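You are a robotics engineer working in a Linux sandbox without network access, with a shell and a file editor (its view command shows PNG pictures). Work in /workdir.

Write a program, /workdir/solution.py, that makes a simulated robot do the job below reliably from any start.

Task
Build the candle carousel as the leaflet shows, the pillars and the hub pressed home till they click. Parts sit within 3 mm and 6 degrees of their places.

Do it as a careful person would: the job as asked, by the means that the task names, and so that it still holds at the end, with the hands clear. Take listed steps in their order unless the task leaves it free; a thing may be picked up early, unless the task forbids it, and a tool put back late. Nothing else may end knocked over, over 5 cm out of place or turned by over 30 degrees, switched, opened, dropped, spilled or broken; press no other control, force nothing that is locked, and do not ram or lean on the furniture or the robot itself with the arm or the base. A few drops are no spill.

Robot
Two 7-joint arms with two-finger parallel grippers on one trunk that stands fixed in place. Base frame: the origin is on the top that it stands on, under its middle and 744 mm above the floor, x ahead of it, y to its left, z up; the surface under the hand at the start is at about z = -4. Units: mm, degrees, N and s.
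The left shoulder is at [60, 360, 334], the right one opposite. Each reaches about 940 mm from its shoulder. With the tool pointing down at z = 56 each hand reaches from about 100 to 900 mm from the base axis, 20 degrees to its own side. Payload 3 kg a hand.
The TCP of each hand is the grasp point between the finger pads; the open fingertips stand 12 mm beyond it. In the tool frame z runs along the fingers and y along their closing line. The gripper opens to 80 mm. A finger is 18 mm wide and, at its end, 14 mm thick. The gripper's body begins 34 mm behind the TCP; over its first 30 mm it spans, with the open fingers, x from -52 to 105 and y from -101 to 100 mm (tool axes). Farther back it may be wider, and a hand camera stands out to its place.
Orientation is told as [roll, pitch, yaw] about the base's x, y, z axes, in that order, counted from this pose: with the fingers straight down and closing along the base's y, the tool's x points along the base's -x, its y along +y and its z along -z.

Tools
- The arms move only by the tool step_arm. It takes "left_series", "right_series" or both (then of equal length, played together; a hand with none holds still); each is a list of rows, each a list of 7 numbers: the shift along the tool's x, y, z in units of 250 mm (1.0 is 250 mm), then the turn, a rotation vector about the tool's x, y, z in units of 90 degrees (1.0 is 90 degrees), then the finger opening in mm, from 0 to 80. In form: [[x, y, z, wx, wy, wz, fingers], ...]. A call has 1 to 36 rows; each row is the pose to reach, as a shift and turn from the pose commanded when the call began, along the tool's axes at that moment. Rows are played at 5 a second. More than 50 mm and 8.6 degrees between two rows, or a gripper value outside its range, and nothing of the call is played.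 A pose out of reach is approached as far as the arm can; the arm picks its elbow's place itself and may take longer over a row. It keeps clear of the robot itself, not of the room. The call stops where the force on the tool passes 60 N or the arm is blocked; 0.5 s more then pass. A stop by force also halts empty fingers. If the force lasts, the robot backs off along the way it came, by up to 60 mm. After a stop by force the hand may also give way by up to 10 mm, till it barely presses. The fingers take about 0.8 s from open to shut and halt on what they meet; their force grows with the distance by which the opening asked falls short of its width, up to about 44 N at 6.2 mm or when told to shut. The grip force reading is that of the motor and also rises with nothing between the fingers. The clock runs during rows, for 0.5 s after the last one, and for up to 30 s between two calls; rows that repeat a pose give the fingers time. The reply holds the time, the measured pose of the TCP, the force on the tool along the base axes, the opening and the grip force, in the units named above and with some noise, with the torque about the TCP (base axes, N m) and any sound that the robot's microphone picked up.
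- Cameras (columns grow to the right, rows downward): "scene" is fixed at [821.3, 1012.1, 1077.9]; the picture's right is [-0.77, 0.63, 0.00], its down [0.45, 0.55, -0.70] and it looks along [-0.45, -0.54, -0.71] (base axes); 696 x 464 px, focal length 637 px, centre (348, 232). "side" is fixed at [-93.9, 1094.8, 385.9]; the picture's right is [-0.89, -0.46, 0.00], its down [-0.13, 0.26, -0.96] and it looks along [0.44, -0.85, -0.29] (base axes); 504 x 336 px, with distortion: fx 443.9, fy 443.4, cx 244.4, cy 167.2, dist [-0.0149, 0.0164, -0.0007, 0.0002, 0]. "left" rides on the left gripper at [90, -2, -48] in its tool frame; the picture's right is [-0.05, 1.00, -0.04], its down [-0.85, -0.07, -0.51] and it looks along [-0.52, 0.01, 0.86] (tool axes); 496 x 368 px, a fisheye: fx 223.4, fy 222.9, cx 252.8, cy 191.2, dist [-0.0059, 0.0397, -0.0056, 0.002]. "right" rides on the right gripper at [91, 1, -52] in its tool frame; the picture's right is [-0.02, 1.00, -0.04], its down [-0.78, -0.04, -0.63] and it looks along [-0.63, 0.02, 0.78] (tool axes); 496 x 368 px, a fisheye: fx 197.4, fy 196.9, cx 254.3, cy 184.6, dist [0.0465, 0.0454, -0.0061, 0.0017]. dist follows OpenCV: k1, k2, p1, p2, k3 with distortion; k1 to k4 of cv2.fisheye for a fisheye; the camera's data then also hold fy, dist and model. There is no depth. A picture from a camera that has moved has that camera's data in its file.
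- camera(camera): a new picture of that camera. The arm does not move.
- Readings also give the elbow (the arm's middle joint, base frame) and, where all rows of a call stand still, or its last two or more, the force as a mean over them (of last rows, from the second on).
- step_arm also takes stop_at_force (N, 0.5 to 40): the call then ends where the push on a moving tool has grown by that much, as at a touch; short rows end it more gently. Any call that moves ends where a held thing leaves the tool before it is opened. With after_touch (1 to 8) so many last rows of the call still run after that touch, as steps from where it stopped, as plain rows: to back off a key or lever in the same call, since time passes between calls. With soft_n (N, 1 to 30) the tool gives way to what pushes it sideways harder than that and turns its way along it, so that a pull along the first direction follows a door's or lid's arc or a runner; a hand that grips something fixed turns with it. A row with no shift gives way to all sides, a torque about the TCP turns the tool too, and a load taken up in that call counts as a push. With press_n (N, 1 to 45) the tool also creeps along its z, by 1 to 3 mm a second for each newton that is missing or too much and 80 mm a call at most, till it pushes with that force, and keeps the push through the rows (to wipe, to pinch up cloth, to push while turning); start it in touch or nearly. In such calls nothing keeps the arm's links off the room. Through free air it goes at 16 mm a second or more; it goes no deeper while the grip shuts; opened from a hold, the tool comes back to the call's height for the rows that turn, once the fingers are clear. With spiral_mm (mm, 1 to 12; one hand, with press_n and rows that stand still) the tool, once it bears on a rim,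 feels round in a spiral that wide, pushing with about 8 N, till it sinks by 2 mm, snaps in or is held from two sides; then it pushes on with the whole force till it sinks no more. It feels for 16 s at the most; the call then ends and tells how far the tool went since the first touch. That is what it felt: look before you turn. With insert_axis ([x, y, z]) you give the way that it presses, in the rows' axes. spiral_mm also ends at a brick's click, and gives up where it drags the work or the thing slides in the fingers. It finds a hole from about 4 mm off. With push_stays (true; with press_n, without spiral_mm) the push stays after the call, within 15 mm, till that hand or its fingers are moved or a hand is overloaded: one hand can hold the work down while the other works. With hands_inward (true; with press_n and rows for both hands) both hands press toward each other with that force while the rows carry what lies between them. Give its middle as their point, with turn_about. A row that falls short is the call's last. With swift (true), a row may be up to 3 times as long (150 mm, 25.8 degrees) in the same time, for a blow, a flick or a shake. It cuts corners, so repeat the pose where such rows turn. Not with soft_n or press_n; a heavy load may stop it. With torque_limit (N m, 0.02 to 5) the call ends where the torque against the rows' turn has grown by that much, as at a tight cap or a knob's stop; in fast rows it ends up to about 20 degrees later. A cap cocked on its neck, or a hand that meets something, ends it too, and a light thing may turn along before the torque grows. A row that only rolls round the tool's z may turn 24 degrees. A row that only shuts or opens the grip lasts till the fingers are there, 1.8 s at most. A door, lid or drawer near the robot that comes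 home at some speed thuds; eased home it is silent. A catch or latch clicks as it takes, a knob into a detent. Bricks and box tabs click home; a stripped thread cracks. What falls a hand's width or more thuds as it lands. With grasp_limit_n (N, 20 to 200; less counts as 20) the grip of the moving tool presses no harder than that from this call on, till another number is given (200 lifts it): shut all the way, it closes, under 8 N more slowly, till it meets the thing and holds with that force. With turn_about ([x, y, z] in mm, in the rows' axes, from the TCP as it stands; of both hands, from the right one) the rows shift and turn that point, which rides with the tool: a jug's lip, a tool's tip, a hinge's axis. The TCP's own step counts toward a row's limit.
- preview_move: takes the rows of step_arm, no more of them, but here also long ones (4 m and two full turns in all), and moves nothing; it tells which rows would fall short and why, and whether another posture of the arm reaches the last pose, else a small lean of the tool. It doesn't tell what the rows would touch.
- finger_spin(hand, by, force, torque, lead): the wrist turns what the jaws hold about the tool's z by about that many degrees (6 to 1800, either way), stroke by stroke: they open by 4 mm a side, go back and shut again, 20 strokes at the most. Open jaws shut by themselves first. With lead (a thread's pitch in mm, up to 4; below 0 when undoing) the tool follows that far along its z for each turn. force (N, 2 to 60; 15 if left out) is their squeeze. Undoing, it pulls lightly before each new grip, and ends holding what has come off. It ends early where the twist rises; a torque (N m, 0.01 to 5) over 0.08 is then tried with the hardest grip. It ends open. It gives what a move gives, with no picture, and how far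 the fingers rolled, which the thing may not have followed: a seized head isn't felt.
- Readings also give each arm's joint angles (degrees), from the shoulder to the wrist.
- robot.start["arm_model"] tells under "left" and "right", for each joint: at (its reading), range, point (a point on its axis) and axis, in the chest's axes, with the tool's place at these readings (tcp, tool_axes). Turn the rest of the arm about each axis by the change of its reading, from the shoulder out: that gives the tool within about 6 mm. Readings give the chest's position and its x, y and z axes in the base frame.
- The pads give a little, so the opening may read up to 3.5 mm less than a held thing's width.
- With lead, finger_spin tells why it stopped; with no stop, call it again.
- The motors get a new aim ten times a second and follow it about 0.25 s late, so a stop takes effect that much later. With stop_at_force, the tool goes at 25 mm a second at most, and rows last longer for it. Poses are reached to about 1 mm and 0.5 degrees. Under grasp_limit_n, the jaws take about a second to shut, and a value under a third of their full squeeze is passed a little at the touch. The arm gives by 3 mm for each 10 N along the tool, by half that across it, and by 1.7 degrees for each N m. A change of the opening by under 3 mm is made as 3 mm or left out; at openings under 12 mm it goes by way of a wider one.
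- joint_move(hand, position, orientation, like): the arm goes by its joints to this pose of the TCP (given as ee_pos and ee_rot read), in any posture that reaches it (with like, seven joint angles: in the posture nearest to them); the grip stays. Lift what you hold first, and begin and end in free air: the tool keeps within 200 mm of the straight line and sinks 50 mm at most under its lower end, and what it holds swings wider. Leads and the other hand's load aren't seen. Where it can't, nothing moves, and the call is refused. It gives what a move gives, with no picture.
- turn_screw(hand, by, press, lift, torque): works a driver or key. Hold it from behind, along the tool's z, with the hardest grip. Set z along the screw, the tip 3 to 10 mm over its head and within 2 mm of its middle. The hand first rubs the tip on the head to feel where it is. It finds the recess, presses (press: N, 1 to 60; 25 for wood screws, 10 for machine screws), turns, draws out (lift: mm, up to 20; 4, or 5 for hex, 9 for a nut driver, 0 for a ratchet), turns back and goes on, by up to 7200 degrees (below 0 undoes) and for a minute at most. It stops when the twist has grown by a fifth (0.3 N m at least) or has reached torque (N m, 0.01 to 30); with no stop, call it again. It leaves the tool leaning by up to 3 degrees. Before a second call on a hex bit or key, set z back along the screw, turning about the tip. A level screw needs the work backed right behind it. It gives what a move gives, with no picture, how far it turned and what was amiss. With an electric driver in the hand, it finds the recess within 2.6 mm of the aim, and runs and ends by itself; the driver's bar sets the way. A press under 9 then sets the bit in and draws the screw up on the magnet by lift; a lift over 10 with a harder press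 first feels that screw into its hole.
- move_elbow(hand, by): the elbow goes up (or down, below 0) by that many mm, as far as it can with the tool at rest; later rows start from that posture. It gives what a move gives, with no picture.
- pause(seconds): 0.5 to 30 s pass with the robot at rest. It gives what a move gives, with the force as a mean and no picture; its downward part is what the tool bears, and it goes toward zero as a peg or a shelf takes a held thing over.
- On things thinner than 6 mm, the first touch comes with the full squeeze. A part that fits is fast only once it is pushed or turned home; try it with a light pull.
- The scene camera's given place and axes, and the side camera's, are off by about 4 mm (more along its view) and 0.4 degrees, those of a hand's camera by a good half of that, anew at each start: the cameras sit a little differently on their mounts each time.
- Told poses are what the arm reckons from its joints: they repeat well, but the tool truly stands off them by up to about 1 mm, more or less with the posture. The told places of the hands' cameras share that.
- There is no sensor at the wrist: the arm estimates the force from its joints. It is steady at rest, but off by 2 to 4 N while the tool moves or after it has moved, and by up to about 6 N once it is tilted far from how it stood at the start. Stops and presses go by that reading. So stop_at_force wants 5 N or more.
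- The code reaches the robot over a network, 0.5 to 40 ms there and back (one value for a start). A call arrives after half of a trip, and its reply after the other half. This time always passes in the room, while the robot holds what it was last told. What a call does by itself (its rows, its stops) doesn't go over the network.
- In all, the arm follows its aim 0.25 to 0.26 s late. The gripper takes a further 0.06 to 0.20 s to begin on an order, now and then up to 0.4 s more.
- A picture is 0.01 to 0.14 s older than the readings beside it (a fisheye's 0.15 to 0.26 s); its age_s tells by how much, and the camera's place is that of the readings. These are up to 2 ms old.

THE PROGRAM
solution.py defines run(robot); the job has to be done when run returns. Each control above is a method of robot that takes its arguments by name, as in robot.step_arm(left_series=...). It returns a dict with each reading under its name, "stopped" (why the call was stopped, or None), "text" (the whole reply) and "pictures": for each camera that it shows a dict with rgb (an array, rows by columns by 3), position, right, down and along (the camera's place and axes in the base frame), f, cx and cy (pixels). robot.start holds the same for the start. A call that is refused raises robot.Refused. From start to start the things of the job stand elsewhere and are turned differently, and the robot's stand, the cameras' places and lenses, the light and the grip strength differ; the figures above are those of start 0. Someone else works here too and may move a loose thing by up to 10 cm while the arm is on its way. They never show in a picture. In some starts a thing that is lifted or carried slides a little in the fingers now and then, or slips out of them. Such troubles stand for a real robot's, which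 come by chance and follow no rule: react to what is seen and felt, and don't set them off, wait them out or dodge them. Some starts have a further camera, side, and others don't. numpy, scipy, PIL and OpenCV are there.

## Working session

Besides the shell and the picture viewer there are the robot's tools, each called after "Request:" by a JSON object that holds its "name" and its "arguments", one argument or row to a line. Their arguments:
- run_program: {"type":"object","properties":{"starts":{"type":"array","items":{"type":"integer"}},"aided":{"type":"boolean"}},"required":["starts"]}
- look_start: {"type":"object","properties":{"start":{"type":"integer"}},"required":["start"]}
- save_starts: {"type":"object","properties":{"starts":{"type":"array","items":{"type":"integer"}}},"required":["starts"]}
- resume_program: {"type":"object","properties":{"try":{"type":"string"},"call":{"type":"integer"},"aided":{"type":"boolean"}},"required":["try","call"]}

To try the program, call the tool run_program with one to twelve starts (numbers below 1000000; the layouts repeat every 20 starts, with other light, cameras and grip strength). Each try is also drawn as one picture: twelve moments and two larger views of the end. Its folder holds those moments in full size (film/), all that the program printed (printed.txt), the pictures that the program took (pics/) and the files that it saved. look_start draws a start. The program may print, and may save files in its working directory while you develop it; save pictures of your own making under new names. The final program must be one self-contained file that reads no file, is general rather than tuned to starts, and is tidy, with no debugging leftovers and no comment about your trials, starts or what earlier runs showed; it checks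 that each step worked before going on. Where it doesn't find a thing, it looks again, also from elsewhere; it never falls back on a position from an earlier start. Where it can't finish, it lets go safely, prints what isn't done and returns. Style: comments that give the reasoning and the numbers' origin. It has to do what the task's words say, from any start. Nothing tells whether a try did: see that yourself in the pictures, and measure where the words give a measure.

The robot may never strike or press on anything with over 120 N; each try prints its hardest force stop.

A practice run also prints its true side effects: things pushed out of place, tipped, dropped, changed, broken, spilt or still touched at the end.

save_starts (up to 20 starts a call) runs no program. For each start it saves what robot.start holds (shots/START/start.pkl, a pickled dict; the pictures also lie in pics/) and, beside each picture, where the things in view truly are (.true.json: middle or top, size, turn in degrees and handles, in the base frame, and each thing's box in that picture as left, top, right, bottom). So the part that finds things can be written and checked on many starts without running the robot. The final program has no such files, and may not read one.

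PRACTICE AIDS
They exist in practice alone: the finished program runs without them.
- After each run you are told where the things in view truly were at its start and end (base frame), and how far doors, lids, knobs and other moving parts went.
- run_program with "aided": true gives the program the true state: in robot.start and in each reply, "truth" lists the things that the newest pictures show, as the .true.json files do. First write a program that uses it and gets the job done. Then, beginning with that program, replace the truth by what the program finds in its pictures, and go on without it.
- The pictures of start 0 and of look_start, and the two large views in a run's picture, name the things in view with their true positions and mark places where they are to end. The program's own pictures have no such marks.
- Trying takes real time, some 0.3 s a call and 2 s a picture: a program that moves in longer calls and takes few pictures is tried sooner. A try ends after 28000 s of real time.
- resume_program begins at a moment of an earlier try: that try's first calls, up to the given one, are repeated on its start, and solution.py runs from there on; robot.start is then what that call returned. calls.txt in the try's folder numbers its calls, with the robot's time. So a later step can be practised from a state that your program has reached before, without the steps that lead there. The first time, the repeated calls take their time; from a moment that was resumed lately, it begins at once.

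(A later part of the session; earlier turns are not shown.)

```bash
cd /workdir && awk -F'[][ ]' '($2>=285 && $2<=345) || ($2>=600 && $2<=720)' runs/026_start18/printed.txt | grep -v "sight base" | sed 's/the force on the tool changed.*//' | cut -c1-200
```

```text
[287 378s]   feel miss [-0.1  0.6 -0.4] dF [ 0.1 -0.1  1.9]
[291 381s]   sight disc agr 0.74 n 625 d [ 0.4 -0.  -0.4] rot [ 0.3 -3.1 -0.7] in seat [0.3 0.2 0.2] lean 2.2 yaw 119.8 | true mid-mine [-0.1 -1.2 -0.8] foot 41.0 tilt 2 yaw 138.0
[291 381s]   check toadstool agr 0.83 n 95 in seat [ 0.7 -0.5 -0.6] lean 0.8 yaw 42.0 | true mid-mine [-0.4 -0.9 -1.3] foot 48.0 tilt 2 yaw -35.0
[291 381s]   sight spindle agr 0.87 n 44 d [-0.   0.2  0. ] rot [-1.6 -0.6 -0. ] in seat [ 0.2 -0.1 -0. ] lean 1.6 yaw -0.0 | true mid-mine [-0.5 -1.  -0.7] foot 14.0 tilt 2 yaw -114.0
[294 393s] PICK bell left [175. 297.  37.] yaw 30 tilt 50 cost 10.4 q [  3.   2.  -8. 166.  21.  61.   5.] cpu 55
[299 399s]   sight bell agr 0.94 n 48 d [ 0.7  0.4 -0.4] rot [-0.1  0.  -0. ]  | true mid-mine [ 0.1  0.4 -0.7] foot -3.0 tilt 0 yaw 34.0
[301 402s]   feel miss [12.4  7.2 10.9] dF [-1.2 -0.4  0.8]
[302 403s] !! bell: the fingers touched something on their way down
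[302 403s] PICK bell left [176. 298.  37.] yaw -66 tilt 50 cost 11.4 q [ 45.   5.   5. 162. -14.  63.  -4.] cpu 61
[306 413s]   sight bell agr 0.94 n 48 d [-0.4 -0.3 -0.3] rot [ 0.1  0.  -0. ]  | true mid-mine [ 0.5  0.8 -0.4] foot -3.0 tilt 0 yaw 34.0
[308 417s]   feel miss [ 2.2 -4.1  3. ] dF [ 1.  -0.4 -0.4]
[309 418s] !! bell: the fingers touched something on their way down
[309 418s] PICK bell left [176. 297.  36.] yaw -30 tilt 50 cost 12.4 q [ 29.   0.   0. 169.  -1.  60.  -0.] cpu 67
[312 426s]   sight bell agr 0.94 n 48 d [ 0.5 -0.1 -0.5] rot [ 0. -0.  0.]  | true mid-mine [0.  0.9 0.1] foot -3.0 tilt 0 yaw 34.0
[314 429s]   feel miss [-0.  -0.5 -0.6] dF [ 0.7 -1.1  0.2]
[316 430s]   sight bell agr 0.97 n 117 d [ 0.2  0.3 -0.1] rot [0.1 0.2 0. ]  | true mid-mine [-0.3  0.7  0.2] foot -3.0 tilt 0 yaw 34.0
[322 435s]   width 17.4 exp 19.7
[322 435s] PLACE bell left [ 351. -111.   70.] yaw 48 tilt 50 cost 6.3 q [ 46.  27.   1. 123.  71.  53.  37.] cpu 67
[327 440s]   held bell agr 0.90 n 32 tcp [ 0.  -0.2  0.2] rot [ 0.  -0.4  1.2] foot [-0.2 -0.8 -0. ] w 17.4 | true mid-mine [ 0.2 -0.4  0.3] foot 57.0 tilt 0 yaw 112.0
[333 444s]   held bell agr 0.91 n 32 tcp [ 0.1  0.1 -0. ] rot [ 0.  -0.2 -0.2] foot [-0.   0.2 -0.1] w 17.4 | true mid-mine [-0.2 -0.7  0.2] foot 40.0 tilt 1 yaw 112.0
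[338 448s]   feel miss [0.4 0.8 1. ] dF [1.  1.6 3.6]
[342 451s]   check bell agr 0.92 n 50 in seat [ 0.6  0.2 -0.2] lean 0.4 yaw 60.0 | true mid-mine [ 0.8  0.1 -0.5] foot 32.0 tilt 0 yaw 112.0
[345 459s] PICK bell right [ 351. -111.   70.] yaw 78 tilt 20 cost 1.1 q [ 43.   4.   1. 148. -15.  46. -21.] cpu 69
[602 729s] >> step_arm None ['heard: snap']
[603 730s]   press [(0.0, 5), (-0.2, 10), (-0.3, 15), (-1.2, 19), (-1.2, 5)] [ 0.5 -0.1 -1.2] [-1.   0.   5.4]
[607 733s]   check pillar agr 0.91 n 115 in seat [-0.1 -0.2 -0.2] lean 0.1 yaw -24.0 
[610 741s] PICK crown right [ 418. -426.   33.] yaw 53 tilt 24 cost 0.4 q [ -7.   8.   2. 152. -33.  39. -30.] cpu 82
[614 746s]   sight crown agr 0.96 n 276 d [ 0.   0.4 -1.7] rot [-1.  -0.4 -0.1]  | true mid-mine [17.5 24.4 -1.5] foot 9.0 tilt 0 yaw 83.0
[616 749s]   feel miss [-0.2  0.  -0.5] dF [ 1.6 -1.2  0.1]
[618 750s]   sight crown agr 0.87 n 669 d [-0.1  0.3  0.2] rot [ 1.4  3.9 -0. ]  | true mid-mine [17.9 24.3 -1.7] foot 3.0 tilt 4 yaw 83.0
[624 755s]   width 24.9 exp 27.6
[624 755s] PLACE crown right [ 373. -182.  202.] yaw -41 tilt 24 cost 5.2 q [ 21. -22.  -0. 150.  23.  65.  50.] cpu 82
[626 759s] !! crown: the crown slid in the fingers
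[628 760s]   held crown agr 0.58 n 338 tcp [-3.   0.4  4. ] rot [-2.5  8.2  5.3] foot [-0.   0.7  5.1] w 24.3 | true mid-mine [ 21.6 -24.5  -5.6] foot 362.0 tilt 0 yaw -19.0
[628 760s] PLACE crown right [ 373. -184.  207.] yaw 84 tilt 15 cost 3.0 q [ 35. -24.   0. 150. -14.  64. -42.] cpu 84
[632 766s]   held crown agr 0.96 n 327 tcp [-0.3 -0.6  1.8] rot [-0.5 -7.   1.4] foot [-3.4 -0.6  0.5] w 24.3 | true mid-mine [ 5.5 30.8  1.6] foot 237.0 tilt 8 yaw 107.0
[640 773s]   sight spindle agr 0.91 n 64 d [-0.2  0.1  0.1] rot [-0.4  0.5 -0. ] in seat [-0.  -0.3  0. ] lean 2.1 yaw -0.0 | true mid-mine [-1.2 -0.6 -0.6] foot 14.0 tilt 2 yaw -113.0
[646 778s]   held crown agr 0.96 n 324 tcp [-1.7  0.3  4.2] rot [ 0.3 -0.5  0.3] foot [-1.9  0.1  4.1] w 24.0 | true mid-mine [ 5.3 30.5 -0.6] foot 226.0 tilt 1 yaw 109.0
[651 784s]   feel miss [-0.7  0.6  0.2] dF [-0.5 -0.1  2.2]
[652 786s]   feel miss [0.1 0.2 0.1] dF [-0.8  0.6 -2. ]
[653 787s]   feel miss [ 0.1 -0.2 -0.4] dF [ 1.4  0.2 -0.1]
[658 791s] >> step_arm stopped in row 6 (right hand): 
[659 792s] >> step_arm stopped in row 3 (right hand): 
[659 792s]   feel miss [-0.2  0.7  8.2] dF [ 0.  -0.4  2.3]
[662 795s]   press [(0.0, 1), (-0.1, 8), (-0.2, 17), (0.0, 1)] [0.2 0.  0. ] [ 1.2 -2.2  0.8]
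[663 796s] !! crown: the crown slid in the fingers
[665 797s]   held crown agr 0.90 n 227 tcp [-14.   -0.6  31.8] rot [ 0.1 -0.3 -0.9] foot [-14.1  -0.4  31.8] w 4.5 | true mid-mine [ 5.4 30.7 -1.3] foot 193.0 tilt 0 yaw 110.0
[665 797s] PLACE crown right [ 373. -183.  248.] yaw 86 tilt 23 cost 1.9 q [ 38. -23.   0. 143. -18.  76. -40.] cpu 88
[670 802s]   held crown agr 0.95 n 177 tcp [-22.1  -0.9  56. ] rot [ 0.3 -1.   0.8] foot [-23.2  -1.5  55.5] w 4.5 | true mid-mine [ 6.1 30.2 -2. ] foot 188.0 tilt 1 yaw 108.0
[670 802s]   sight spindle agr 0.50 n 7 d [-0.   0.1  0. ] rot [-1.3 -0.8  0. ] in seat [-0.1 -0.2  0.1] lean 3.5 yaw -0.0 | true mid-mine [-2.6 -7.3 95.5] foot 110.0 tilt 2 yaw -110.0
[670 802s] !! crown: a close look calls for another plan
[670 802s] !! crown: the right arm has no free way
[670 802s] PLACE crown right [ 376. -180.  308.] yaw 86 tilt 24 cost 0.4 q [ 39. -24.   0. 136. -17.  86. -43.] cpu 90
[675 807s]   held crown agr 0.94 n 175 tcp [-10.5   0.2  13.6] rot [-0.1  1.8 -0.2] foot [-6.9  0.5 15.2] w 4.5 | true mid-mine [ 5.  30.9 -2. ] foot 230.0 tilt 2 yaw 109.0
[679 811s]   sight spindle agr 0.50 n 13 d [-0.1  0.1  0. ] rot [-1.7 -0.6 -0. ] in seat [-0.1 -0.1  0.1] lean 5.2 yaw -0.1 | true mid-mine [ 44.8  12.7 171.7] foot 186.0 tilt 2 yaw -109.0
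[679 811s] !! crown: a close look calls for another plan
[679 811s] PLACE crown right [ 376. -185.  325.] yaw 86 tilt 23 cost 0.4 q [ 38. -26.   0. 135. -17.  87. -45.] cpu 91
[683 814s]   held crown agr 0.95 n 175 tcp [ 0.3  0.1 -0.1] rot [-0.1 -0.  -0. ] foot [ 0.2  0.4 -0.2] w 4.5 | true mid-mine [ 4.4 31.1 -1.4] foot 249.0 tilt 1 yaw 109.0
[691 821s]   sight spindle agr 0.44 n 11 d [ 0.1  0.1 -0.1] rot [4.8 1.1 0. ] in seat [-0.  0.  0.] lean 0.3 yaw 0.0 | true mid-mine [-43.2  26.6 172.3] foot 188.0 tilt 1 yaw -109.0
[697 826s]   held crown agr 0.93 n 175 tcp [-0.4 -0.1  0.2] rot [-0.1  0.2 -0.3] foot [0.2 0.6 0.5] w 4.5 | true mid-mine [ 4.9 31.3 -2.1] foot 231.0 tilt 1 yaw 109.0
[699 831s]   feel miss [ 0.2  0.7 -0.3] dF [-0.8 -0.2 -0.2]
[700 832s]   feel miss [0.1 0.1 0.2] dF [-0.5  0.1 -0.4]
[701 832s]   feel miss [ 0.  -0.5  0.1] dF [-0.5 -0.4  0.5]
[706 837s]   feel miss [ 0.  -0.3 -0.1] dF [1.4 0.9 0.6]
[707 838s] >> step_arm None ['heard: thud']
[710 840s]   check crown agr 0.97 n 162 in seat [-0.3  0.2 -0.2] lean 0.5 yaw 120.1 | true mid-mine [ 5.1 30.8 -1.5] foot 179.0 tilt 0 yaw 109.0
[710 840s] PICK hub right [ 246. -391.   31.] yaw 8 tilt 32 cost 4.0 q [ -6.  -2.   3. 167.  -8.  47.  -4.] cpu 95
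[715 847s]   sight hub agr 0.86 n 352 d [0.7 0.6 1.9] rot [-0.  -0.1 -0.4]  
[717 850s]   feel miss [ 0.   0.3 -0.8] dF [ 1.1 -0.9 -0.1]
[719 852s]   sight hub agr 0.76 n 814 d [ 0.2 -0.1 -1.5] rot [-0.2 -0.5 -0. ]  
```

```bash
cd /workdir && cat > dev/track.py <<'E'
"track.py RUN name : changes of a thing's true place over the camera calls"
import sys,pickle,numpy as np
log=pickle.load(open(f'/workdir/runs/{sys.argv[1]}/log.pkl','rb')); last=None; prev=None
for n,k,o in log:
    if n=='camera':
        c=next(iter(o['pictures'].values()))['n']
        for t in o.get('truth') or []:
            if sys.argv[2] in t['name']:
                if last is None or np.linalg.norm(np.subtract(t['centre'],last))>2.5: print(f'{prev}->{c}',t['centre'],'tilt',t['tilt'],'yaw',t['yaw']); last=t['centre']
                prev=c
E
python3 dev/track.py 026_start6 toadstool; cat dev/calls.py; python3 dev/calls.py 026_start6 left 186 198; echo; python3 dev/track.py 026_start18 bell; awk -F'[][ ]' '($2>=345 && $2<=400)' runs/026_start18/printed.txt | grep -v "sight base" | sed 's/the force on the tool changed.*//' | cut -c1-200
```

```text
None->5 [247.0, 323.0, 24.0] tilt 0 yaw -1.0
191->197 [219.0, 248.0, 13.0] tilt 83 yaw -19.0
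"calls.py run hand from to : readings by call number"
import pickle,sys,re
r,h,a,b=sys.argv[1:5]
L=pickle.load(open(f'/workdir/runs/{r}/log.pkl','rb'))
m=re.search(r'^RESUME=\((\d+)',open(f'/workdir/runs/{r}/solution.py').read(),re.M); n0=int(m[1]) if m else 0
for i,(n,k,o) in enumerate(L):
    if int(a)<=i+n0<=int(b):
        if isinstance(o,str): print(i+n0,n,o[:200]); continue
        if h+'_ee_pos' not in o: continue
        ex=[l[:160] for l in o['text'].split('\n') if not l.startswith(('clock','left_','right_','chest','left joints','right joints'))]
        row=(k or {}).get(h+'_series')
        print(i+n0,n[:5],*o[h+'_ee_pos'],'F',*o[h+'_wrist_force'],'w',o[h+'_gripper_width'],'q',*[round(x) for x in o[h+'_joint angles']],[round(x*250,1) for x in row[-1][:3]] if row else '',*ex)
186 step_ 302.7 40.2 72.5 F 1.6 -0.3 3.5 w 15.5 q 42 44 2 104 16 101 10 [-14.2, -0.1, 4.9]
187 step_ 301.8 40.5 72.5 F 1.0 -0.9 1.1 w 31.4 q 42 44 2 104 16 101 11 [0.0, 0.0, 0.0]
188 step_ 327.4 29.1 81.7 F 0.7 -0.6 0.6 w 31.4 q 41 46 1 98 16 105 11 [0.0, 0.0, -30.0]
189 step_ 327.6 28.8 126.6 F 1.6 -0.2 -1.5 w 31.4 q 41 41 2 100 16 109 12 [42.6, 0.4, -14.6]
190 pause 327.9 28.6 127.0 F 1.4 -0.2 -1.2 w 31.4 q 41 41 2 100 16 109 12 
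192 step_ 327.9 28.6 127.0 F 1.3 -0.1 -1.2 w 43.6 q 41 41 2 100 16 109 12 [0.0, 0.0, 0.0]
193 step_ 327.9 29.2 287.3 F 1.2 -0.9 -1.4 w 43.6 q 39 26 3 99 18 124 17 [151.7, 1.4, -51.5]
194 joint 275.1 320.9 170.2 F 1.7 -1.9 0.8 w 43.6 q 10 -22 -1 167 1 66 2 
195 step_ 275.1 321.1 90.2 F 0.2 -0.6 2.0 w 43.6 q 10 -5 -1 168 2 47 1 [-40.2, -0.1, 69.2]
196 pause 274.7 320.9 90.6 F 0.6 -0.7 1.7 w 43.6 q 10 -5 -1 168 2 47 1 
198 joint 333.7 254.1 216.2 F 1.2 -1.1 -1.2 w 43.6 q 25 -9 1 146 -7 82 -7 

None->7 [176.0, 298.0, 22.0] tilt 0 yaw 34.0
316->327 [351.0, -111.0, 82.0] tilt 0 yaw 112.0
327->333 [351.0, -112.0, 65.0] tilt 1 yaw 112.0
333->342 [352.0, -111.0, 56.0] tilt 0 yaw 112.0
355->365 [382.0, -209.0, 108.0] tilt 4 yaw -4.0
365->371 [382.0, -211.0, 96.0] tilt 4 yaw -5.0
371->380 [384.0, -212.0, 75.0] tilt 2 yaw -5.0
646->665 [392.0, -208.0, 115.0] tilt 2 yaw -1.0
665->670 [388.0, -216.0, 172.0] tilt 2 yaw -1.0
670->675 [389.0, -215.0, 232.0] tilt 2 yaw -1.0
675->678 [434.0, -193.0, 247.0] tilt 2 yaw 0.0
678->683 [390.0, -215.0, 248.0] tilt 1 yaw -1.0
683->686 [434.0, -193.0, 247.0] tilt 1 yaw -1.0
686->690 [348.0, -187.0, 248.0] tilt 1 yaw 0.0
690->697 [389.0, -214.0, 229.0] tilt 1 yaw 0.0
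697->710 [425.0, -227.0, 25.0] tilt 102 yaw 99.0
[345 459s] PICK bell right [ 351. -111.   70.] yaw 78 tilt 20 cost 1.1 q [ 43.   4.   1. 148. -15.  46. -21.] cpu 69
[351 467s]   sight bell agr 0.90 n 45 d [ 1.2  1.3 -0.1] rot [-0.1 -0.3  0.4] in seat [ 0.7  0.6 -0.1] lean 0.4 yaw 60.0 | true mid-mine [-0.3 -1.3 -0.4] foot 32.0 tilt 0 yaw 112.0
[353 470s]   feel miss [ 0.3 -0.1  0.7] dF [-1.6  0.4 -1.2]
[355 471s]   sight bell agr 0.90 n 146 d [-0.   0.1 -0.1] rot [0.  0.3 0. ] in seat [ 0.8  0.7 -0.3] lean 0.1 yaw 60.0 | true mid-mine [-0.4 -1.4 -0.4] foot 32.0 tilt 0 yaw 112.0
[360 476s]   width 17.1 exp 19.7
[360 476s] PLACE bell right [ 385. -210.   90.] yaw -36 tilt 18 cost 8.4 q [ 21.  -2.  -1. 156.  23.  40.  38.] cpu 69
[365 484s]   held bell agr 0.93 n 65 tcp [-0.1  0.   4. ] rot [-0.  -0.7 -0.3] foot [-0.5  0.1  3.8] w 16.8 | true mid-mine [-1.7  1.7  1.4] foot 82.0 tilt 4 yaw -4.0
[365 484s]   sight disc agr 0.64 n 598 d [-0.2 -1.2  0.5] rot [ 0.  -0.1 -0. ] in seat [0.2 0.1 0.6] lean 2.2 yaw 119.8 | true mid-mine [-0.5  0.1 -1.3] foot 41.0 tilt 2 yaw 138.0
[371 490s]   held bell agr 0.94 n 66 tcp [ 0.1  0.  -0. ] rot [-0.  -0.1 -0.1] foot [ 0.1  0.1 -0. ] w 16.8 | true mid-mine [-2.3  1.1  1.2] foot 70.0 tilt 4 yaw -5.0
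[371 490s]   sight disc agr 0.64 n 1235 d [ 0. -0. -0.] rot [0. 0. 0.] in seat [0.2 0.1 0.5] lean 2.2 yaw 119.8 | true mid-mine [-0.5  0.1 -1.3] foot 41.0 tilt 2 yaw 138.0
[376 496s]   feel miss [0.1 0.5 0.2] dF [ 0.  -1.   0.7]
[380 499s]   sight disc agr 0.58 n 641 d [-0.3  0.6 -0.3] rot [ 0.3 -0.   0. ] in seat [0.1 0.8 0.2] lean 1.9 yaw 119.8 | true mid-mine [-1.2  0.7 -1. ] foot 41.0 tilt 2 yaw 138.0
[380 499s]   check bell agr 0.90 n 45 in seat [ 0.4  0.4 -0.1] lean 0.3 yaw 36.0 | true mid-mine [-0.7  0.  -1. ] foot 50.0 tilt 2 yaw -5.0
[380 499s]   sight spindle agr 0.85 n 37 d [ 0.  -0.4  0. ] rot [-0.1  0.1 -0. ] in seat [ 0.1 -0.5 -0. ] lean 1.7 yaw -0.0 | true mid-mine [-1.4  0.4 -0.9] foot 14.0 tilt 2 yaw -114.0
[380 499s] PICK candle right [333. 150.  53.] yaw -84 tilt 20 cost 1.2 q [ 71.  24.  -7. 128.  50.  17. 102.] cpu 74
[386 508s]   sight candle agr 0.90 n 30 d [ 1.4 -0.6  0.2] rot [0. 0. 0.]  | true mid-mine [-0.2  1.2 -0.2] foot -3.0 tilt 0 yaw -145.0
[388 510s]   feel miss [ 0.1 -0.2  0.4] dF [ 0.2 -1.8 -1. ]
[390 511s]   sight candle agr 0.95 n 79 d [0.2 0.1 0.4] rot [ 0.1 -0.1  0. ]  | true mid-mine [-0.3  1.1 -0.7] foot -3.0 tilt 0 yaw -145.0
[396 517s]   width 13.5 exp 13.8
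[396 517s] PLACE candle right [ 427. -122.   71.] yaw 72 tilt 20 cost 0.4 q [ 36.  13.   0. 138. -16.  48. -23.] cpu 74
```

```bash
cd /workdir && rm -f v/a.png; python3 dev/pics.py 026_start7:68,72,92 026_start14:110,116,125; awk -F'[][ ]' '($2>=235 && $2<=301)' runs/026_start19/printed.txt | grep -v "sight base" | uniq | sed 's/the force on the tool changed.*//' | cut -c1-200; python3 dev/calls.py 026_start19 left 254 262
```

```text
[235 326s]   held toadstool agr 0.84 n 129 tcp [-0.1 -0.   0.1] rot [0.  0.1 0.3] foot [-0.1 -0.1  0.1] w 25.4 | true mid-mine [-0.3  0.9 -0.6] foot 70.0 tilt 1 yaw -14.0
[235 326s]   sight disc agr 0.98 n 814 d [-0.  -0.1 -0. ] rot [-0.  -0.1 -0. ] in seat [-0.   0.3 -0.1] lean 0.4 yaw -119.7 | true mid-mine [-0.2  1.2 -0.9] foot 47.0 tilt 0 yaw -101.0
[240 332s]   feel miss [-0.  -0.3  0.7] dF [1.9 0.6 1.6]
[244 335s]   sight disc agr 0.82 n 532 d [ 0.2 -0.2 -0. ] rot [3.6 1.8 0.6] in seat [ 0.  -0.2 -0.2] lean 3.8 yaw -119.2 | true mid-mine [-0.9  0.5  0.2] foot 43.0 tilt 4 yaw -100.0
[244 335s]   check toadstool agr 0.93 n 97 in seat [0.1 1.3 0.1] lean 1.8 yaw -47.9 | true mid-mine [ 0.1  1.5 -0.3] foot 50.0 tilt 4 yaw -12.0
[244 335s]   sight spindle agr 0.27 n 50 d [ 0.4 -1.7 -0. ] rot [-0.2 -0.6 -0. ] in seat [-0.3 -1.7 -1. ] lean 0.8 yaw 0.0 | true mid-mine [ 0.9 -1.9 -0.7] foot 17.0 tilt 2 yaw -131.0
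[244 335s] PICK tree left [378. 405.  34.] yaw 114 tilt 20 cost 0.8 q [ -5.  -4.  -2. 167.  61.  22.  49.] cpu 50
[250 348s]   sight tree agr 0.91 n 44 d [-0.2  0.5 -0.2] rot [0.  0.1 0. ]  | true mid-mine [-0.9 -0.1 -0.2] foot 1.0 tilt 0 yaw 164.0
[252 351s]   feel miss [ 0.1 -0.1 -0. ] dF [-0.8 -1.3  0.5]
[254 352s]   sight tree agr 0.96 n 169 d [-0.2  0.1  1.1] rot [ 0.3 -0.2  0. ]  | true mid-mine [-0.5 -0.1 -1.3] foot 1.0 tilt 0 yaw 164.0
[260 357s]   width 21.4 exp 22.3
[260 357s] PLACE tree left [286. -29.  68.] yaw -107 tilt 20 cost 4.0 q [ 63.  16.   0. 136. -20.  45. -27.] cpu 50
[261 358s] >> step_arm stopped in row 3 (left hand): the held thing left the tool; the commanded pose is now the measured one []
[261 358s] !! bell: the tree left the fingers
[267 368s]   search tree {} [] 0.7s
[267 368s]   search tree {'fallen': True} [('[362.6 417.5  16.6] lean 101.9 yaw -155.2', 0.87)] 0.4s
[267 368s] PICK bell left [283. 483.  39.] yaw 30 tilt 20 cost 0.0 q [-29.  -6.  -0. 169.   0.  37.   1.] cpu 54
[271 376s]   sight bell agr 0.93 n 42 d [0.9 1.1 0. ] rot [-0.  0. -0.]  | true mid-mine [-1.2 -0.5 -0.5] foot 1.0 tilt 0 yaw -125.0
[273 378s]   feel miss [ 0.1 -0.3 -0. ] dF [1.9 1.  0.6]
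[275 379s]   sight bell agr 0.92 n 145 d [0.2 0.1 0. ] rot [ 0.1  0.  -0. ]  | true mid-mine [-1.4 -0.6 -0.5] foot 1.0 tilt 0 yaw -125.0
[281 384s]   width 17.5 exp 19.6
[281 384s] PLACE bell left [358.  50.  92.] yaw 80 tilt 17 cost 2.7 q [ 48.   3.  -2. 152.  44.  22.  87.] cpu 55
[286 392s]   held bell agr 0.89 n 73 tcp [-0.2 -0.4 -0. ] rot [0.1 0.4 0.9] foot [ 0.1 -0.7  0.1] w 17.5 | true mid-mine [-1.3 -0.9  0. ] foot 88.0 tilt 4 yaw -75.0
[286 392s]   sight disc agr 0.78 n 568 d [0.  0.7 0.6] rot [-0.4 -0.2  0.1] in seat [0.1 0.2 0.4] lean 3.4 yaw -119.1 | true mid-mine [-0.9 -0.3 -0.4] foot 43.0 tilt 4 yaw -100.0
[292 397s]   held bell agr 0.93 n 72 tcp [-0.2  0.   0. ] rot [0.  0.4 0.5] foot [ 0.  -0.1  0.1] w 17.5 | true mid-mine [-0.3 -1.1  0.1] foot 71.0 tilt 4 yaw -75.0
[292 397s]   sight disc agr 0.77 n 1165 d [-0.   0.  -0.2] rot [-0. -0.  0.] in seat [0.1 0.2 0.2] lean 3.4 yaw -119.1 | true mid-mine [-0.9 -0.4 -0.2] foot 43.0 tilt 4 yaw -100.0
[297 403s]   feel miss [-0.3  0.4  0.6] dF [-1.1  1.3  1.5]
[301 406s]   sight disc agr 0.72 n 622 d [-0.1 -0.6  0. ] rot [-1.3  1.3  1.4] in seat [-0.4 -0.1  0.2] lean 3.2 yaw -117.8 | true mid-mine [-0.2 -0.1 -0.3] foot 43.0 tilt 3 yaw -99.0
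[301 406s]   check bell agr 0.89 n 60 in seat [-0.3 -0.  -0.2] lean 0.9 yaw -0.0 | true mid-mine [-1.2 -0.5 -0.9] foot 52.0 tilt 3 yaw -74.0
[301 406s]   sight spindle agr 0.79 n 42 d [0.1 0.1 0. ] rot [ 1.   0.7 -0. ] in seat [ 0.   0.  -1.1] lean 1.5 yaw 0.0 | true mid-mine [ 0.1  0.6 -0.7] foot 17.0 tilt 2 yaw -131.0
[301 406s] !! tree: no hand can take it to its place
255 step_ 377.9 404.6 35.0 F -1.7 -2.3 -1.1 w 40.3 q 0 13 -5 159 86 20 24 [0.1, 0.3, -1.1]
256 step_ 377.6 405.5 34.7 F -1.2 -2.0 -1.1 w 40.3 q 0 13 -5 159 86 20 24 [-0.6, 0.1, 0.0]
257 step_ 376.9 404.7 34.8 F -1.4 -1.5 -0.8 w 40.3 q 0 12 -5 159 87 20 24 [0.4, 0.2, 0.1]
258 step_ 378.1 405.2 34.8 F -2.4 -1.5 -1.6 w 40.3 q 0 13 -5 159 86 20 24 [-0.1, -0.7, 0.0]
259 step_ 378.0 405.2 34.7 F -2.3 -1.5 -1.5 w 21.4 q 0 13 -5 159 86 20 24 [0.0, 0.0, 0.0]
260 step_ 377.9 405.2 42.2 F -2.0 -0.9 -2.5 w 21.4 q 0 11 -5 160 84 20 27 [2.8, 0.0, -7.5]
261 step_ 377.1 404.9 162.4 F -0.8 -0.8 -1.0 w 0.0 q -8 -21 -5 171 37 30 70 [40.7, -0.4, -112.7] stopped in row 3 (left hand): the held thing left the tool; the commanded pose is now the measured one
262 joint 365.6 413.5 223.6 F -0.4 -0.6 -0.1 w 0.0 q -10 -34 0 169 0 45 -52 
```

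View /workdir/v/a.png

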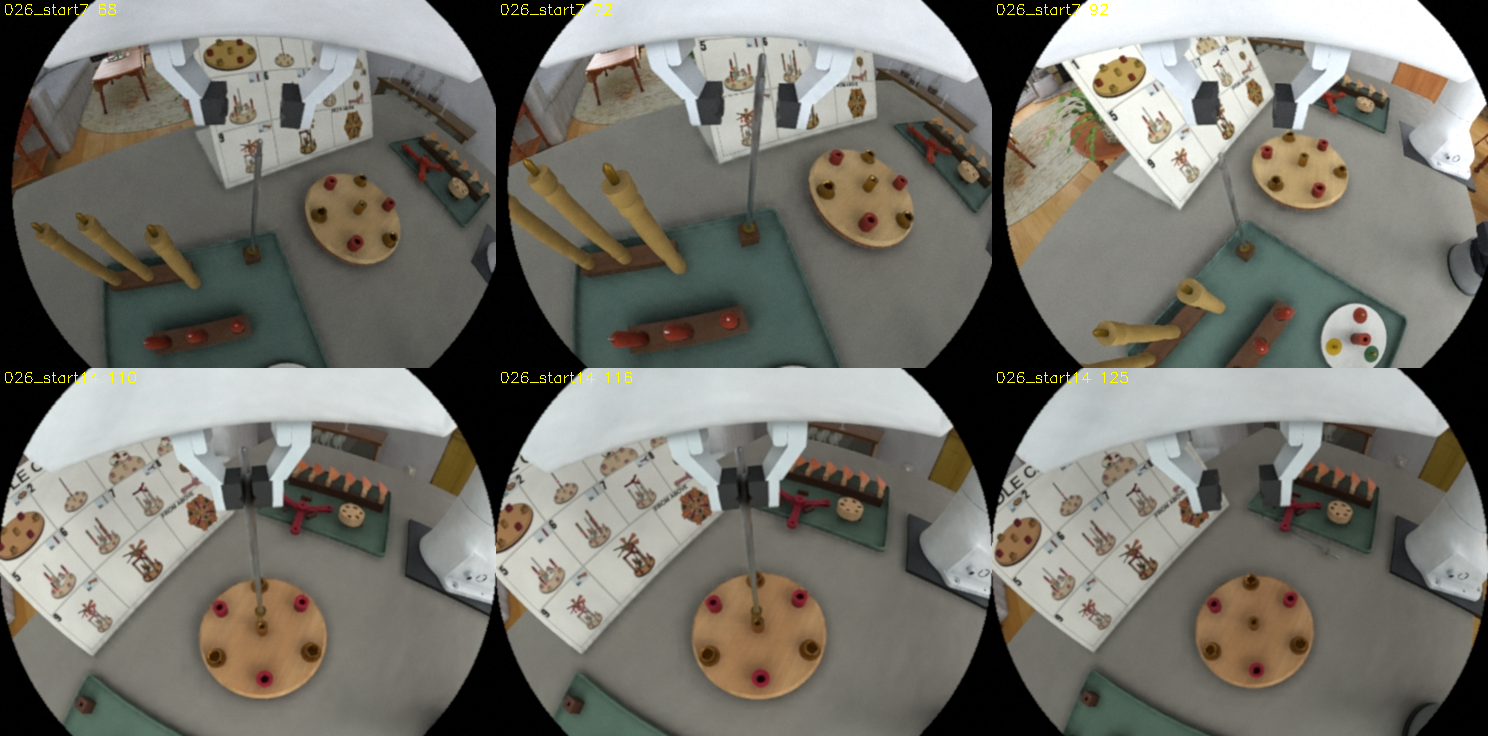

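```bash
cd /workdir/dev && cat ../src/c_kin.py | sed -n 1,200p; cat > t31.py <<'E'
"why no plan for a fallen part"
import sys,pickle
from snapl import load
G,b=load(sys.argv[1],int(sys.argv[2])); globals().update({k:v for k,v in G.items() if k not in('print','run','sys')}); w=b.world
kind=sys.argv[3]; th=w.the(kind); grip=GRIPS[kind]; point=vec(*grip.point)*w.scale
print(P(th.pose))
sockets = [pose(polar(PILLAR_RING, angle, 39.5) * w.scale) for angle in (90, 210, 330)]
stages = [Seat(kind, w.the("base"), socket, 0, 60) for socket in sockets]
for arm in b.arms:
  for tilt in (50,)+LEVEL:
    gs={t:upright(point,t)@pose(-point)@pose(point,tool_axes(0,tilt)) for t in range(0,360,6)}
    balls=arm.fixtures([th])
    own=arm.hand(grip.opening).distance(apply(inverse(gs[0]),th.shape.skin)).min()
    S=[Stand(arm,th,g,grip.opening,50,balls,[]) for g in gs.values()]; S=[s for s in S if s.cost<np.inf]
    Q=[Stand(arm,s,g,grip.width+7,25,balls,[]) for s in stages for g in list(gs.values())[::3]]; Q=[s for s in Q if s.cost<np.inf]
    print(arm.name,tilt,'own',round(own,1),'picks',len(S),sum(s.posture is not None for s in S),'stage',len(Q),sum(s.posture is not None for s in Q))
E
python3 t31.py 026_start19 301 tree; python3 t31.py 026_start6 237 toadstool
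```

```text
class Chain:
    """An arm's kinematics, from robot.start["arm_model"]; it serves to choose postures."""

    def __init__(self, model, chest):
        self.zero = np.array(model["at"], float)
        self.low, self.high = np.array(model["range"], float).T
        self.points = apply(chest, model["point"])
        self.axes = unit(np.array(model["axis"], float) @ chest[:3, :3].T)
        tool = Rotation.from_matrix(np.array(model["tool_axes"], float).T).as_matrix()
        self.tool = chest @ pose(model["tcp"], tool)
        self.shoulder = self.points[0]

    def forward(self, joints):
        """The tool's pose, and a point on each joint's axis with that axis."""
        R, t = np.eye(3), np.zeros(3)
        points, axes = np.empty((7, 3)), np.empty((7, 3))
        for i, change in enumerate(joints - self.zero):
            points[i], axes[i] = R @ self.points[i] + t, R @ self.axes[i]
            R = R @ turn(self.axes[i] * change)
            t = points[i] - R @ self.points[i]
        return pose(t, R) @ self.tool, points, axes

    def is_easy(self, joints):
        """Whether every joint has some degrees left; nearer to a limit the robot swings its elbow out."""
        return joints is not None and np.minimum(joints - self.low, self.high - joints).min() > 2.5

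    def solve(self, goal, seed, tidying=0):
        """Joints near seed that reach goal, or None.

        For the first tidying steps the spare freedom raises the elbow (third joint to 0) and avoids limits.
        """
        joints = np.array(seed, float)
        for step in range(tidying + 30):
            T, points, axes = self.forward(joints)
            # 300 mm of shift count like one radian of turn.
            miss = np.r_[(goal[:3, 3] - T[:3, 3]) / 300, cv2.Rodrigues(goal[:3, :3] @ T[:3, :3].T)[0].ravel()]
            if step > tidying and norm(miss) < 0.002:
                return joints
            J = np.vstack([np.cross(axes, T[:3, 3] - points).T / 300, axes.T])
            back = J.T @ np.linalg.inv(J @ J.T + 0.002 * np.eye(6))
            change = np.degrees(back @ miss)
            if step < tidying:
                wish = np.clip(joints, self.low + 20, self.high - 20) - joints
                wish[2] = -0.4 * joints[2]
                change += wish - back @ (J @ wish)
            change *= min(1.0, 25 / max(np.abs(change).max(), 1e-9))
            joints = np.clip(joints + change, self.low + 1, self.high - 1)
        return None

    def postures(self, goal):
        """The distinct elbow-up postures that reach goal, the least twisted forearm first."""
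        found = []
        heading = bearing(goal[:3, 3] - 200 * goal[:3, 2] - self.shoulder) * self.axes[0, 2]
        for twist in (0, 100, -100):
            seed = vec(heading, 0, 0, 130, twist, 60, -45)
            # The last joint only rolls the tool, so its seed follows from the roll that is missing.
            T, _, axes = self.forward(seed)
            x_axis = turn_onto(goal[:3, 2], T[:3, 2]) @ goal[:3, 0]
            seed[6] += np.degrees(np.arctan2(np.cross(T[:3, 0], x_axis) @ axes[6], T[:3, 0] @ x_axis))
            joints = self.solve(goal, seed, tidying=14)
            # With a straight wrist and a twisted forearm the arm can hardly lift the tool.
            if not self.is_easy(joints) or abs(joints[2]) > 20 or (joints[5] < 8 and abs(joints[4]) > 30):
                continue
            if all(norm(joints - other) > 40 for other in found):
                found.append(joints)
        return sorted(found, key=lambda joints: abs(joints[4]))

[362.6 417.5  16.6] lean 101.9 yaw -155.2
left 50 own 6.7 picks 0 0 stage 18 16
left 60 own 6.7 picks 0 0 stage 18 13
left -50 own 6.7 picks 0 0 stage 18 15
left 70 own 8.2 picks 0 0 stage 16 9
left -60 own 6.7 picks 0 0 stage 0 0
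left 80 own 9.2 picks 0 0 stage 0 0
left -70 own 8.2 picks 2 2 stage 0 0
left 90 own 9.2 picks 5 5 stage 0 0
left -80 own 9.2 picks 4 4 stage 0 0
left -90 own 9.2 picks 5 5 stage 0 0
right 50 own 6.7 picks 0 0 stage 18 15
right 60 own 6.7 picks 0 0 stage 20 12
right -50 own 6.7 picks 0 0 stage 18 12
right 70 own 8.2 picks 0 0 stage 17 10
right -60 own 6.7 picks 0 0 stage 0 0
right 80 own 9.2 picks 0 0 stage 0 0
right -70 own 8.2 picks 0 0 stage 0 0
right 90 own 9.2 picks 0 0 stage 0 0
right -80 own 9.2 picks 0 0 stage 0 0
right -90 own 9.2 picks 0 0 stage 0 0
[226.7 269.1   7.8] lean 77.8 yaw 143.7
left 50 own 8.8 picks 0 0 stage 28 25
left 60 own 8.8 picks 4 0 stage 27 20
left -50 own 8.8 picks 3 0 stage 28 21
left 70 own 8.8 picks 3 0 stage 27 16
left -60 own 8.8 picks 4 0 stage 27 20
left 80 own 8.8 picks 3 0 stage 20 7
left -70 own 8.8 picks 3 0 stage 0 0
left 90 own 8.8 picks 2 0 stage 0 0
left -80 own 8.8 picks 3 0 stage 0 0
left -90 own 8.8 picks 2 0 stage 0 0
right 50 own 8.8 picks 0 0 stage 31 24
right 60 own 8.8 picks 0 0 stage 31 20
right -50 own 8.8 picks 0 0 stage 31 19
right 70 own 8.8 picks 0 0 stage 31 18
right -60 own 8.8 picks 0 0 stage 0 0
right 80 own 8.8 picks 0 0 stage 22 6
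right -70 own 8.8 picks 0 0 stage 0 0
right 90 own 8.8 picks 0 0 stage 0 0
right -80 own 8.8 picks 0 0 stage 0 0
right -90 own 8.8 picks 0 0 stage 0 0
```

```bash
cd /workdir && cat > dev/x_meet.py <<'E'
def real_run(robot):
    b=Builder(robot); L,R=b.arms
    for a in sorted(b.arms, key=lambda arm: -arm.side * arm.pose[1, 3]): a.park()
    def gapnow(): return L.hand(L.width).distance(apply(inverse(L.pose)@R.pose,R.hand(R.width).skin)).min()
    C=vec(400,0,420)
    tests=[('fig',pose(C,tool_axes(90,-90)),22,pose(C+(0,0,29),tool_axes(90,20)),40),
           ('fig2',pose(C,tool_axes(-90,90)),22,pose(C+(0,0,29),tool_axes(90,35)),40),
           ('face',pose(C,tool_axes(90,-90)),12,pose(C+(0,28,0),tool_axes(-90,-90)),28)]
    for name,TR_,wr,TL,wl in tests:
        try:
            R.grip(wr); L.grip(wl)
            D(name,[q.round() for q in R.chain.postures(TR_)],[q.round() for q in L.chain.postures(TL@pose((0,0,-130)))])
            R.travel(R.chain.postures(TR_)[0]); L.travel(L.chain.postures(TL@pose((0,0,-130)))[0])
            for back in (60,40,25,15,8,0):
                G=TL@pose((0,0,-back))
                if L.hand(wl).distance(apply(inverse(G)@R.pose,R.hand(wr).skin)).min()<1.5: D('too near'); break
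                r=L.line(G,60); D(back,(L.pose-G)[:3,3].round(1),(R.pose-TR_)[:3,3].round(1),round(gapnow(),1),L.force,[l for l in r['text'].split('\n') if not l.startswith(('left','right','clock','chest'))])
            L.look(); R.look()
            L.line(TL@pose((0,0,-130))); L.park()
        except (Failed,IndexError) as e: D('fail',e)
E
python3 dev/build.py extra=dev/x_meet.py
```

```text
2240 lines
```

Request:
{"name": "run_program", "arguments": {
  "starts": [0],
  "aided": true
}}

```text
start 0: the program ran to its end; ended at 64 s after 41 calls; force stops 0; side effects: none; picture: runs/027_start0/film.png
truly, at the start (base frame, mm): carousel base middle [362.0, 183.0, 17.0], turned -105.0 degrees; spindle middle [481.0, 424.0, 100.0], turned -81.0 degrees; carousel disc middle [292.0, 418.0, 16.0], turned -76.0 degrees; fir tree middle [227.0, 486.0, 29.0], turned -48.0 degrees; toadstool middle [205.0, 582.0, 23.0], turned 109.0 degrees; wooden bell middle [306.0, 544.0, 24.0], turned 148.0 degrees; three-armed crown middle [416.0, -66.0, 19.0], turned 76.0 degrees; vane middle [229.0, -225.0, 23.0], turned -95.0 degrees; vane middle [275.0, -229.0, 23.0], turned -95.0 degrees; vane middle [321.0, -234.0, 23.0], turned -95.0 degrees; vane middle [367.0, -238.0, 23.0], turned -95.0 degrees; vane middle [413.0, -242.0, 23.0], turned -95.0 degrees; vane middle [459.0, -247.0, 23.0], turned -95.0 degrees; small red candle middle [352.0, 531.0, 34.0], turned -41.0 degrees; small red candle middle [351.0, 491.0, 34.0], turned -1.0 degrees; small red candle middle [362.0, 449.0, 34.0], turned 20.0 degrees
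truly, at the end (base frame, mm): carousel base middle [362.0, 183.0, 17.0], turned -105.0 degrees; spindle middle [481.0, 424.0, 100.0], turned -81.0 degrees; carousel disc middle [292.0, 418.0, 16.0], turned -76.0 degrees; fir tree middle [227.0, 486.0, 29.0], turned -48.0 degrees; toadstool middle [205.0, 582.0, 23.0], turned 109.0 degrees; wooden bell middle [306.0, 544.0, 24.0], turned 148.0 degrees; three-armed crown middle [416.0, -66.0, 19.0], turned 76.0 degrees; vane middle [229.0, -225.0, 23.0], turned -95.0 degrees; vane middle [275.0, -229.0, 23.0], turned -95.0 degrees; vane middle [321.0, -234.0, 23.0], turned -95.0 degrees; vane middle [367.0, -238.0, 23.0], turned -95.0 degrees; vane middle [413.0, -242.0, 23.0], turned -95.0 degrees; vane middle [459.0, -247.0, 23.0], turned -95.0 degrees; small red candle middle [352.0, 531.0, 34.0], turned -41.0 degrees; small red candle middle [351.0, 491.0, 34.0], turned -1.0 degrees; small red candle middle [362.0, 449.0, 34.0], turned 20.0 degrees
```

```bash
cd /workdir && cut -c1-300 runs/027_start0/printed.txt | head -30
```

```text
[5 11s] fig [array([  31.,  -21.,   -2.,  150.,  109.,   67., -133.])] []
solution.py:2213: UserWarning: Gimbal lock detected. Setting third angle to zero since it is not possible to uniquely determine all angles.
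  try: real_run(REC); D('RETURNED')
[7 16s] fail list index out of range
[7 16s] fig2 [array([ 31., -21.,  -2., 150., 109.,  67.,  47.])] [array([ 16., -32.,   9., 124.,  38.,  75., 108.])]
[11 26s] 60 [0.9 0.5 0.1] [ 0.2  0.1 -0.3] 53.9 [0.5 0.6 0.7] []
[12 27s] 40 [-0.6  0.4 -0.2] [ 0.2  0.1 -0.4] 38.6 [2.2 0.1 0. ] []
[13 28s] 25 [ 0.2 -0.2 -0.4] [ 0.2  0.1 -0.4] 25.2 [ 0.3 -0.4  0.3] []
[14 29s] 15 [ 0.1 -0.4 -0.3] [ 0.2  0.2 -0.3] 17.8 [0.9 0.  0.4] []
[15 30s] 8 [-0.2  0.4  0.1] [ 0.2  0.1 -0.4] 12.5 [ 0.6 -0.7 -1. ] []
[16 30s] 0 [0.6 0.2 0.1] [ 0.2  0.2 -0.3] 6.6 [0.9 0.  2.6] []
[24 40s] face [array([  31.,  -21.,   -2.,  150.,  109.,   67., -133.])] [array([   0.,  -29.,   -1.,  157.,   89.,   90., -129.])]
[29 52s] 60 [-0.4  0.1 -0.3] [ 0.5  0.1 -0.5] 63.8 [ 0.8  1.1 -0.9] []
[30 52s] 40 [-0.4 -0.4 -0.3] [ 0.5  0.1 -0.5] 43.5 [ 1.4  1.5 -1.7] []
[31 53s] 25 [ 0.8  0.1 -0.1] [ 0.5  0.1 -0.5] 29.0 [ 0.6  1.5 -1.2] []
[32 54s] 15 [-0.3  0.2 -0.3] [ 0.5  0.2 -0.5] 19.0 [ 2.1 -1.2 -0.7] []
[33 55s] 8 [-0.1  0.3  0.6] [ 0.5  0.1 -0.5] 12.1 [ 2.   0.2 -1.8] []
[34 56s] 0 [-0.2 -0.2 -0.6] [ 0.5  0.2 -0.5] 3.5 [ 1.2  0.7 -1.2] []
[41 64s] RETURNED
                                                                                                                                                                                                                                                                                                            
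```

```bash
cd /workdir && sed -n '/^class Shape/,$p' src/d_solid.py | grep -v '^\s*$' | sed -n '1,200p' | awk '/def cast/{skip=1} /def creases/{skip=1} /@cached_property|def distance/{skip=0} !skip'; python3 dev/calls.py 026_start16 right 531 536 | cut -c1-250;  python3 dev/calls.py 026_start11 left 407 409 | cut -c1-250; grep -h -B1 "candle: joint_move\|disc: the right arm\|crown: the right arm st" runs/026_start{11,17,13,16}/printed.txt | cut -c1-170; grep -B8 "shut to 34.8" runs/026_start12/printed.txt | cut -c1-170;  grep "60 N\|passe" runs/026_start12/printed.txt | cut -c1-170
```

```text
class Shape:
    """A union of painted frustums and convex hulls."""
    def __init__(self, solids, scale=1.0):
        self.scale = scale
        self.cones = np.array([data for kind, data in solids if kind == "cone"], float).reshape(-1, 7)
        self.cones[:, :6] *= scale
        self.hulls, self.edges = [], []
        self.core = [spot for cone in self.cones for spot in self._core(*cone)]  # (point, paint) well inside
        for corners, paint in (data for kind, data in solids if kind == "hull"):
            mesh = ConvexHull(corners * scale)
            self.core += [(0.4 * mesh.points.mean(0) + 0.6 * corner, paint) for corner in mesh.points[::3]]
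            self.hulls.append((np.unique(mesh.equations.round(5), axis=0), paint))
            for face, others in enumerate(mesh.neighbors):
                for k, other in enumerate(others):
                    if face < other and mesh.equations[face, :3] @ mesh.equations[other, :3] < 0.999:
                        self.edges.append(mesh.points[np.delete(mesh.simplices[face], k)])
        self.rims = np.unique(np.vstack([self.cones[:, :4], self.cones[:, [0, 1, 4, 5]]]), axis=0)
        self.skin = self._skin()
        self.middle = (self.skin.min(0) + self.skin.max(0)) / 2
        self.radius = norm(self.skin - self.middle).max() + 3
    @staticmethod
    def _core(x, y, r0, z0, r1, z1, paint):
        if r1 > 20 or z1 - z0 < 0.5:
            return [(vec(x, y, 0) + polar(r1 - 5, angle, z1), int(paint)) for angle in range(0, 360, 60)]
        return [(point, int(paint)) for point in spread(vec(x, y, z0), vec(x, y, z1), 15)[0]]
    @staticmethod
    def _ring(x, y, radius, z, spacing):
        count = 2 * max(3, int(np.pi * radius / spacing))
        angle = np.arange(count) * 2 * np.pi / count
        c, s = np.cos(angle), np.sin(angle)
        return np.c_[x + radius * c, y + radius * s, z + 0 * c], np.c_[-s, c, 0 * c]
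    def _skin(self):
        """Points about 6 mm apart on the edges and the round walls."""
        points = [np.vstack([a, b, spread(a, b, 6)[0]]) for a, b in self.edges]
        for x, y, r0, z0, r1, z1, _ in self.cones:
            for share in np.linspace(0, 1, 2 + int((z1 - z0) / 6)):
                points.append(self._ring(x, y, r0 + share * (r1 - r0), z0 + share * (z1 - z0), 6)[0])
        points = np.vstack(points)
        return points[np.unique(np.round(points / 2.5), axis=0, return_index=True)[1]]
    @cached_property
    def rests(self):
        """The directions, at least 20 degrees apart, that point down when the shape has come to rest on a floor."""
        points, found = self.skin - self.skin.mean(0), []
        planes = ConvexHull(points).equations
        around = np.array([turn(polar(tip, angle)) @ UP for tip in (4, 15) for angle in range(0, 360, 30)])
        for plane in planes[np.argsort(-planes[:, 3])]:
            down, height = plane[:3], -plane[3]
            # It rests where no small turn would lower its middle.
            lowest = (points @ turn_onto(UP, down + 1e-6) @ around.T).max(0).min()
            if lowest > height - 0.2 and all(down @ other < 0.94 for other in found):
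                found.append(down)
        return found
    def distance(self, points):
        """A lower bound of the points' distances from the shape; below 0 inside."""
        best = np.full(len(points), np.inf)
        for planes, _ in self.hulls:
            best = np.minimum(best, (planes[:, :3] @ points.T + planes[:, 3:]).max(0))
        for x, y, r0, z0, r1, z1, _ in self.cones:
            radial = np.hypot(points[:, 0] - x, points[:, 1] - y) - max(r0, r1)
            best = np.minimum(best, np.maximum(radial, np.maximum(z0 - points[:, 2], points[:, 2] - z1)))
        return best
531 step_ 404.9 -274.4 32.5 F 1.3 0.7 14.3 w 43.7 q 10 19 -1 147 26 40 20 [0.1, -0.5, 1.4]
532 step_ 404.5 -274.6 32.4 F 3.8 1.6 16.2 w 44.0 q 10 19 -1 147 26 39 20 [0.1, -0.5, 1.3]
533 step_ 404.5 -274.7 32.7 F 4.3 2.1 16.4 w 24.8 q 10 19 -1 147 26 40 20 [0.0, 0.0, 0.0]
534 step_ 401.3 -274.4 34.3 F 1.9 1.1 -1.3 w 24.8 q 11 18 -1 147 25 40 21 [3.2, 0.1, -7.3]
535 pause 401.6 -274.4 34.5 F 1.9 1.1 -1.4 w 24.8 q 11 18 -1 147 25 40 21 
536 step_ 402.0 -274.3 73.8 F 1.4 0.1 -0.9 w 24.8 q 11 11 -2 148 22 46 24 [17.8, -2.5, -35.5]
407 step_ 240.9 689.6 469.8 F -0.2 -0.3 -0.5 w 28.8 q -61 -33 0 130 0 82 -1 
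408 joint 240.9 689.6 469.9 F -0.3 -0.4 -0.4 w 28.8 q -61 -33 0 130 0 82 -1 
409 joint_move it found no way there; nothing moved
[405 499s] PICK candle right [345. 350.  56.] yaw -120 tilt 25 cost 5.5 q [  69.   46.   -2.   93.   -8.   16. -164.] cpu 74
[409 504s] !! candle: joint_move was refused: it found no way there; nothing moved
--
[582 680s]   sight crown agr 0.93 n 631 d [0.1 0.2 1.1] rot [ 1.9 -3.1  0.8]  | true mid-mine [-0.3  0.4 -1.1] foot 14.0 tilt 0 yaw 92.0
[589 687s] !! crown: the right arm stopped: out of reach
--
[441 567s] PICK candle right [366. 353.  52.] yaw -132 tilt 20 cost 7.4 q [  68.   49.   -1.   85.  -12.   28. -150.] cpu 72
[444 571s] !! candle: joint_move was refused: it found no way there; nothing moved
--
[139 191s]   feel miss [2.9 5.4 6.7] dF [ 1.5 -2.6 -0.5]
[141 193s] !! disc: the right arm stopped: out of reach
--
[528 620s]   sight crown agr 0.85 n 609 d [-0.8 -0.1  1. ] rot [-1.4  4.   0.2]  | true mid-mine [26.  13.7 -3. ] foot 2.0 tilt 4 yaw 57.0
[535 627s] !! crown: the right arm stopped: out of reach
[623 716s]   sight base agr 0.88 n 570 d [-0.   0.2 -0. ] rot [ 0.   0.  -0.1]  | true mid-mine [-0.3 -0.4 -7.5] foot -8.0 tilt 0 yaw -105.0
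[623 716s]   check pillar agr 0.89 n 108 in seat [-0.1 -0.2  0. ] lean 0.1 yaw -24.0 
[626 722s] PICK crown right [ 395. -319.   23.] yaw -78 tilt 14 cost 0.6 q [ 12.   4.  -2. 162.  61.  17.  28.] cpu 67
[630 727s]   sight crown agr 0.98 n 252 d [ 0.4  0.  -1. ] rot [ 0.6 -0.3  0.2]  | true mid-mine [ 0.4  0.2 -0.7] foot -18.0 tilt 11 yaw -168.0
[632 730s] >> step_arm stopped in row 7 (right hand): the force on the tool changed by as much as was asked; the commanded pose now lies on the row's line, as far along a
[633 731s]   feel miss [0.5 0.1 1.6] dF [-1.5 -0.1  4.5]
[635 732s]   sight crown agr 0.91 n 573 d [ 0.4  0.2 -1.4] rot [-0.4  0.7 -0.2]  | true mid-mine [-0.1  0.9 -0.5] foot -18.0 tilt 10 yaw -167.0
[640 736s] >> step_arm stopped in row 1 (right hand): the force on the tool passed its limit at 60 N (the readings are from after the stop); the commanded pose is now the
[642 739s] !! crown: the fingers shut to 34.8 mm
[640 736s] >> step_arm stopped in row 1 (right hand): the force on the tool passed its limit at 60 N (the readings are from after the stop); the commanded pose is now the
```

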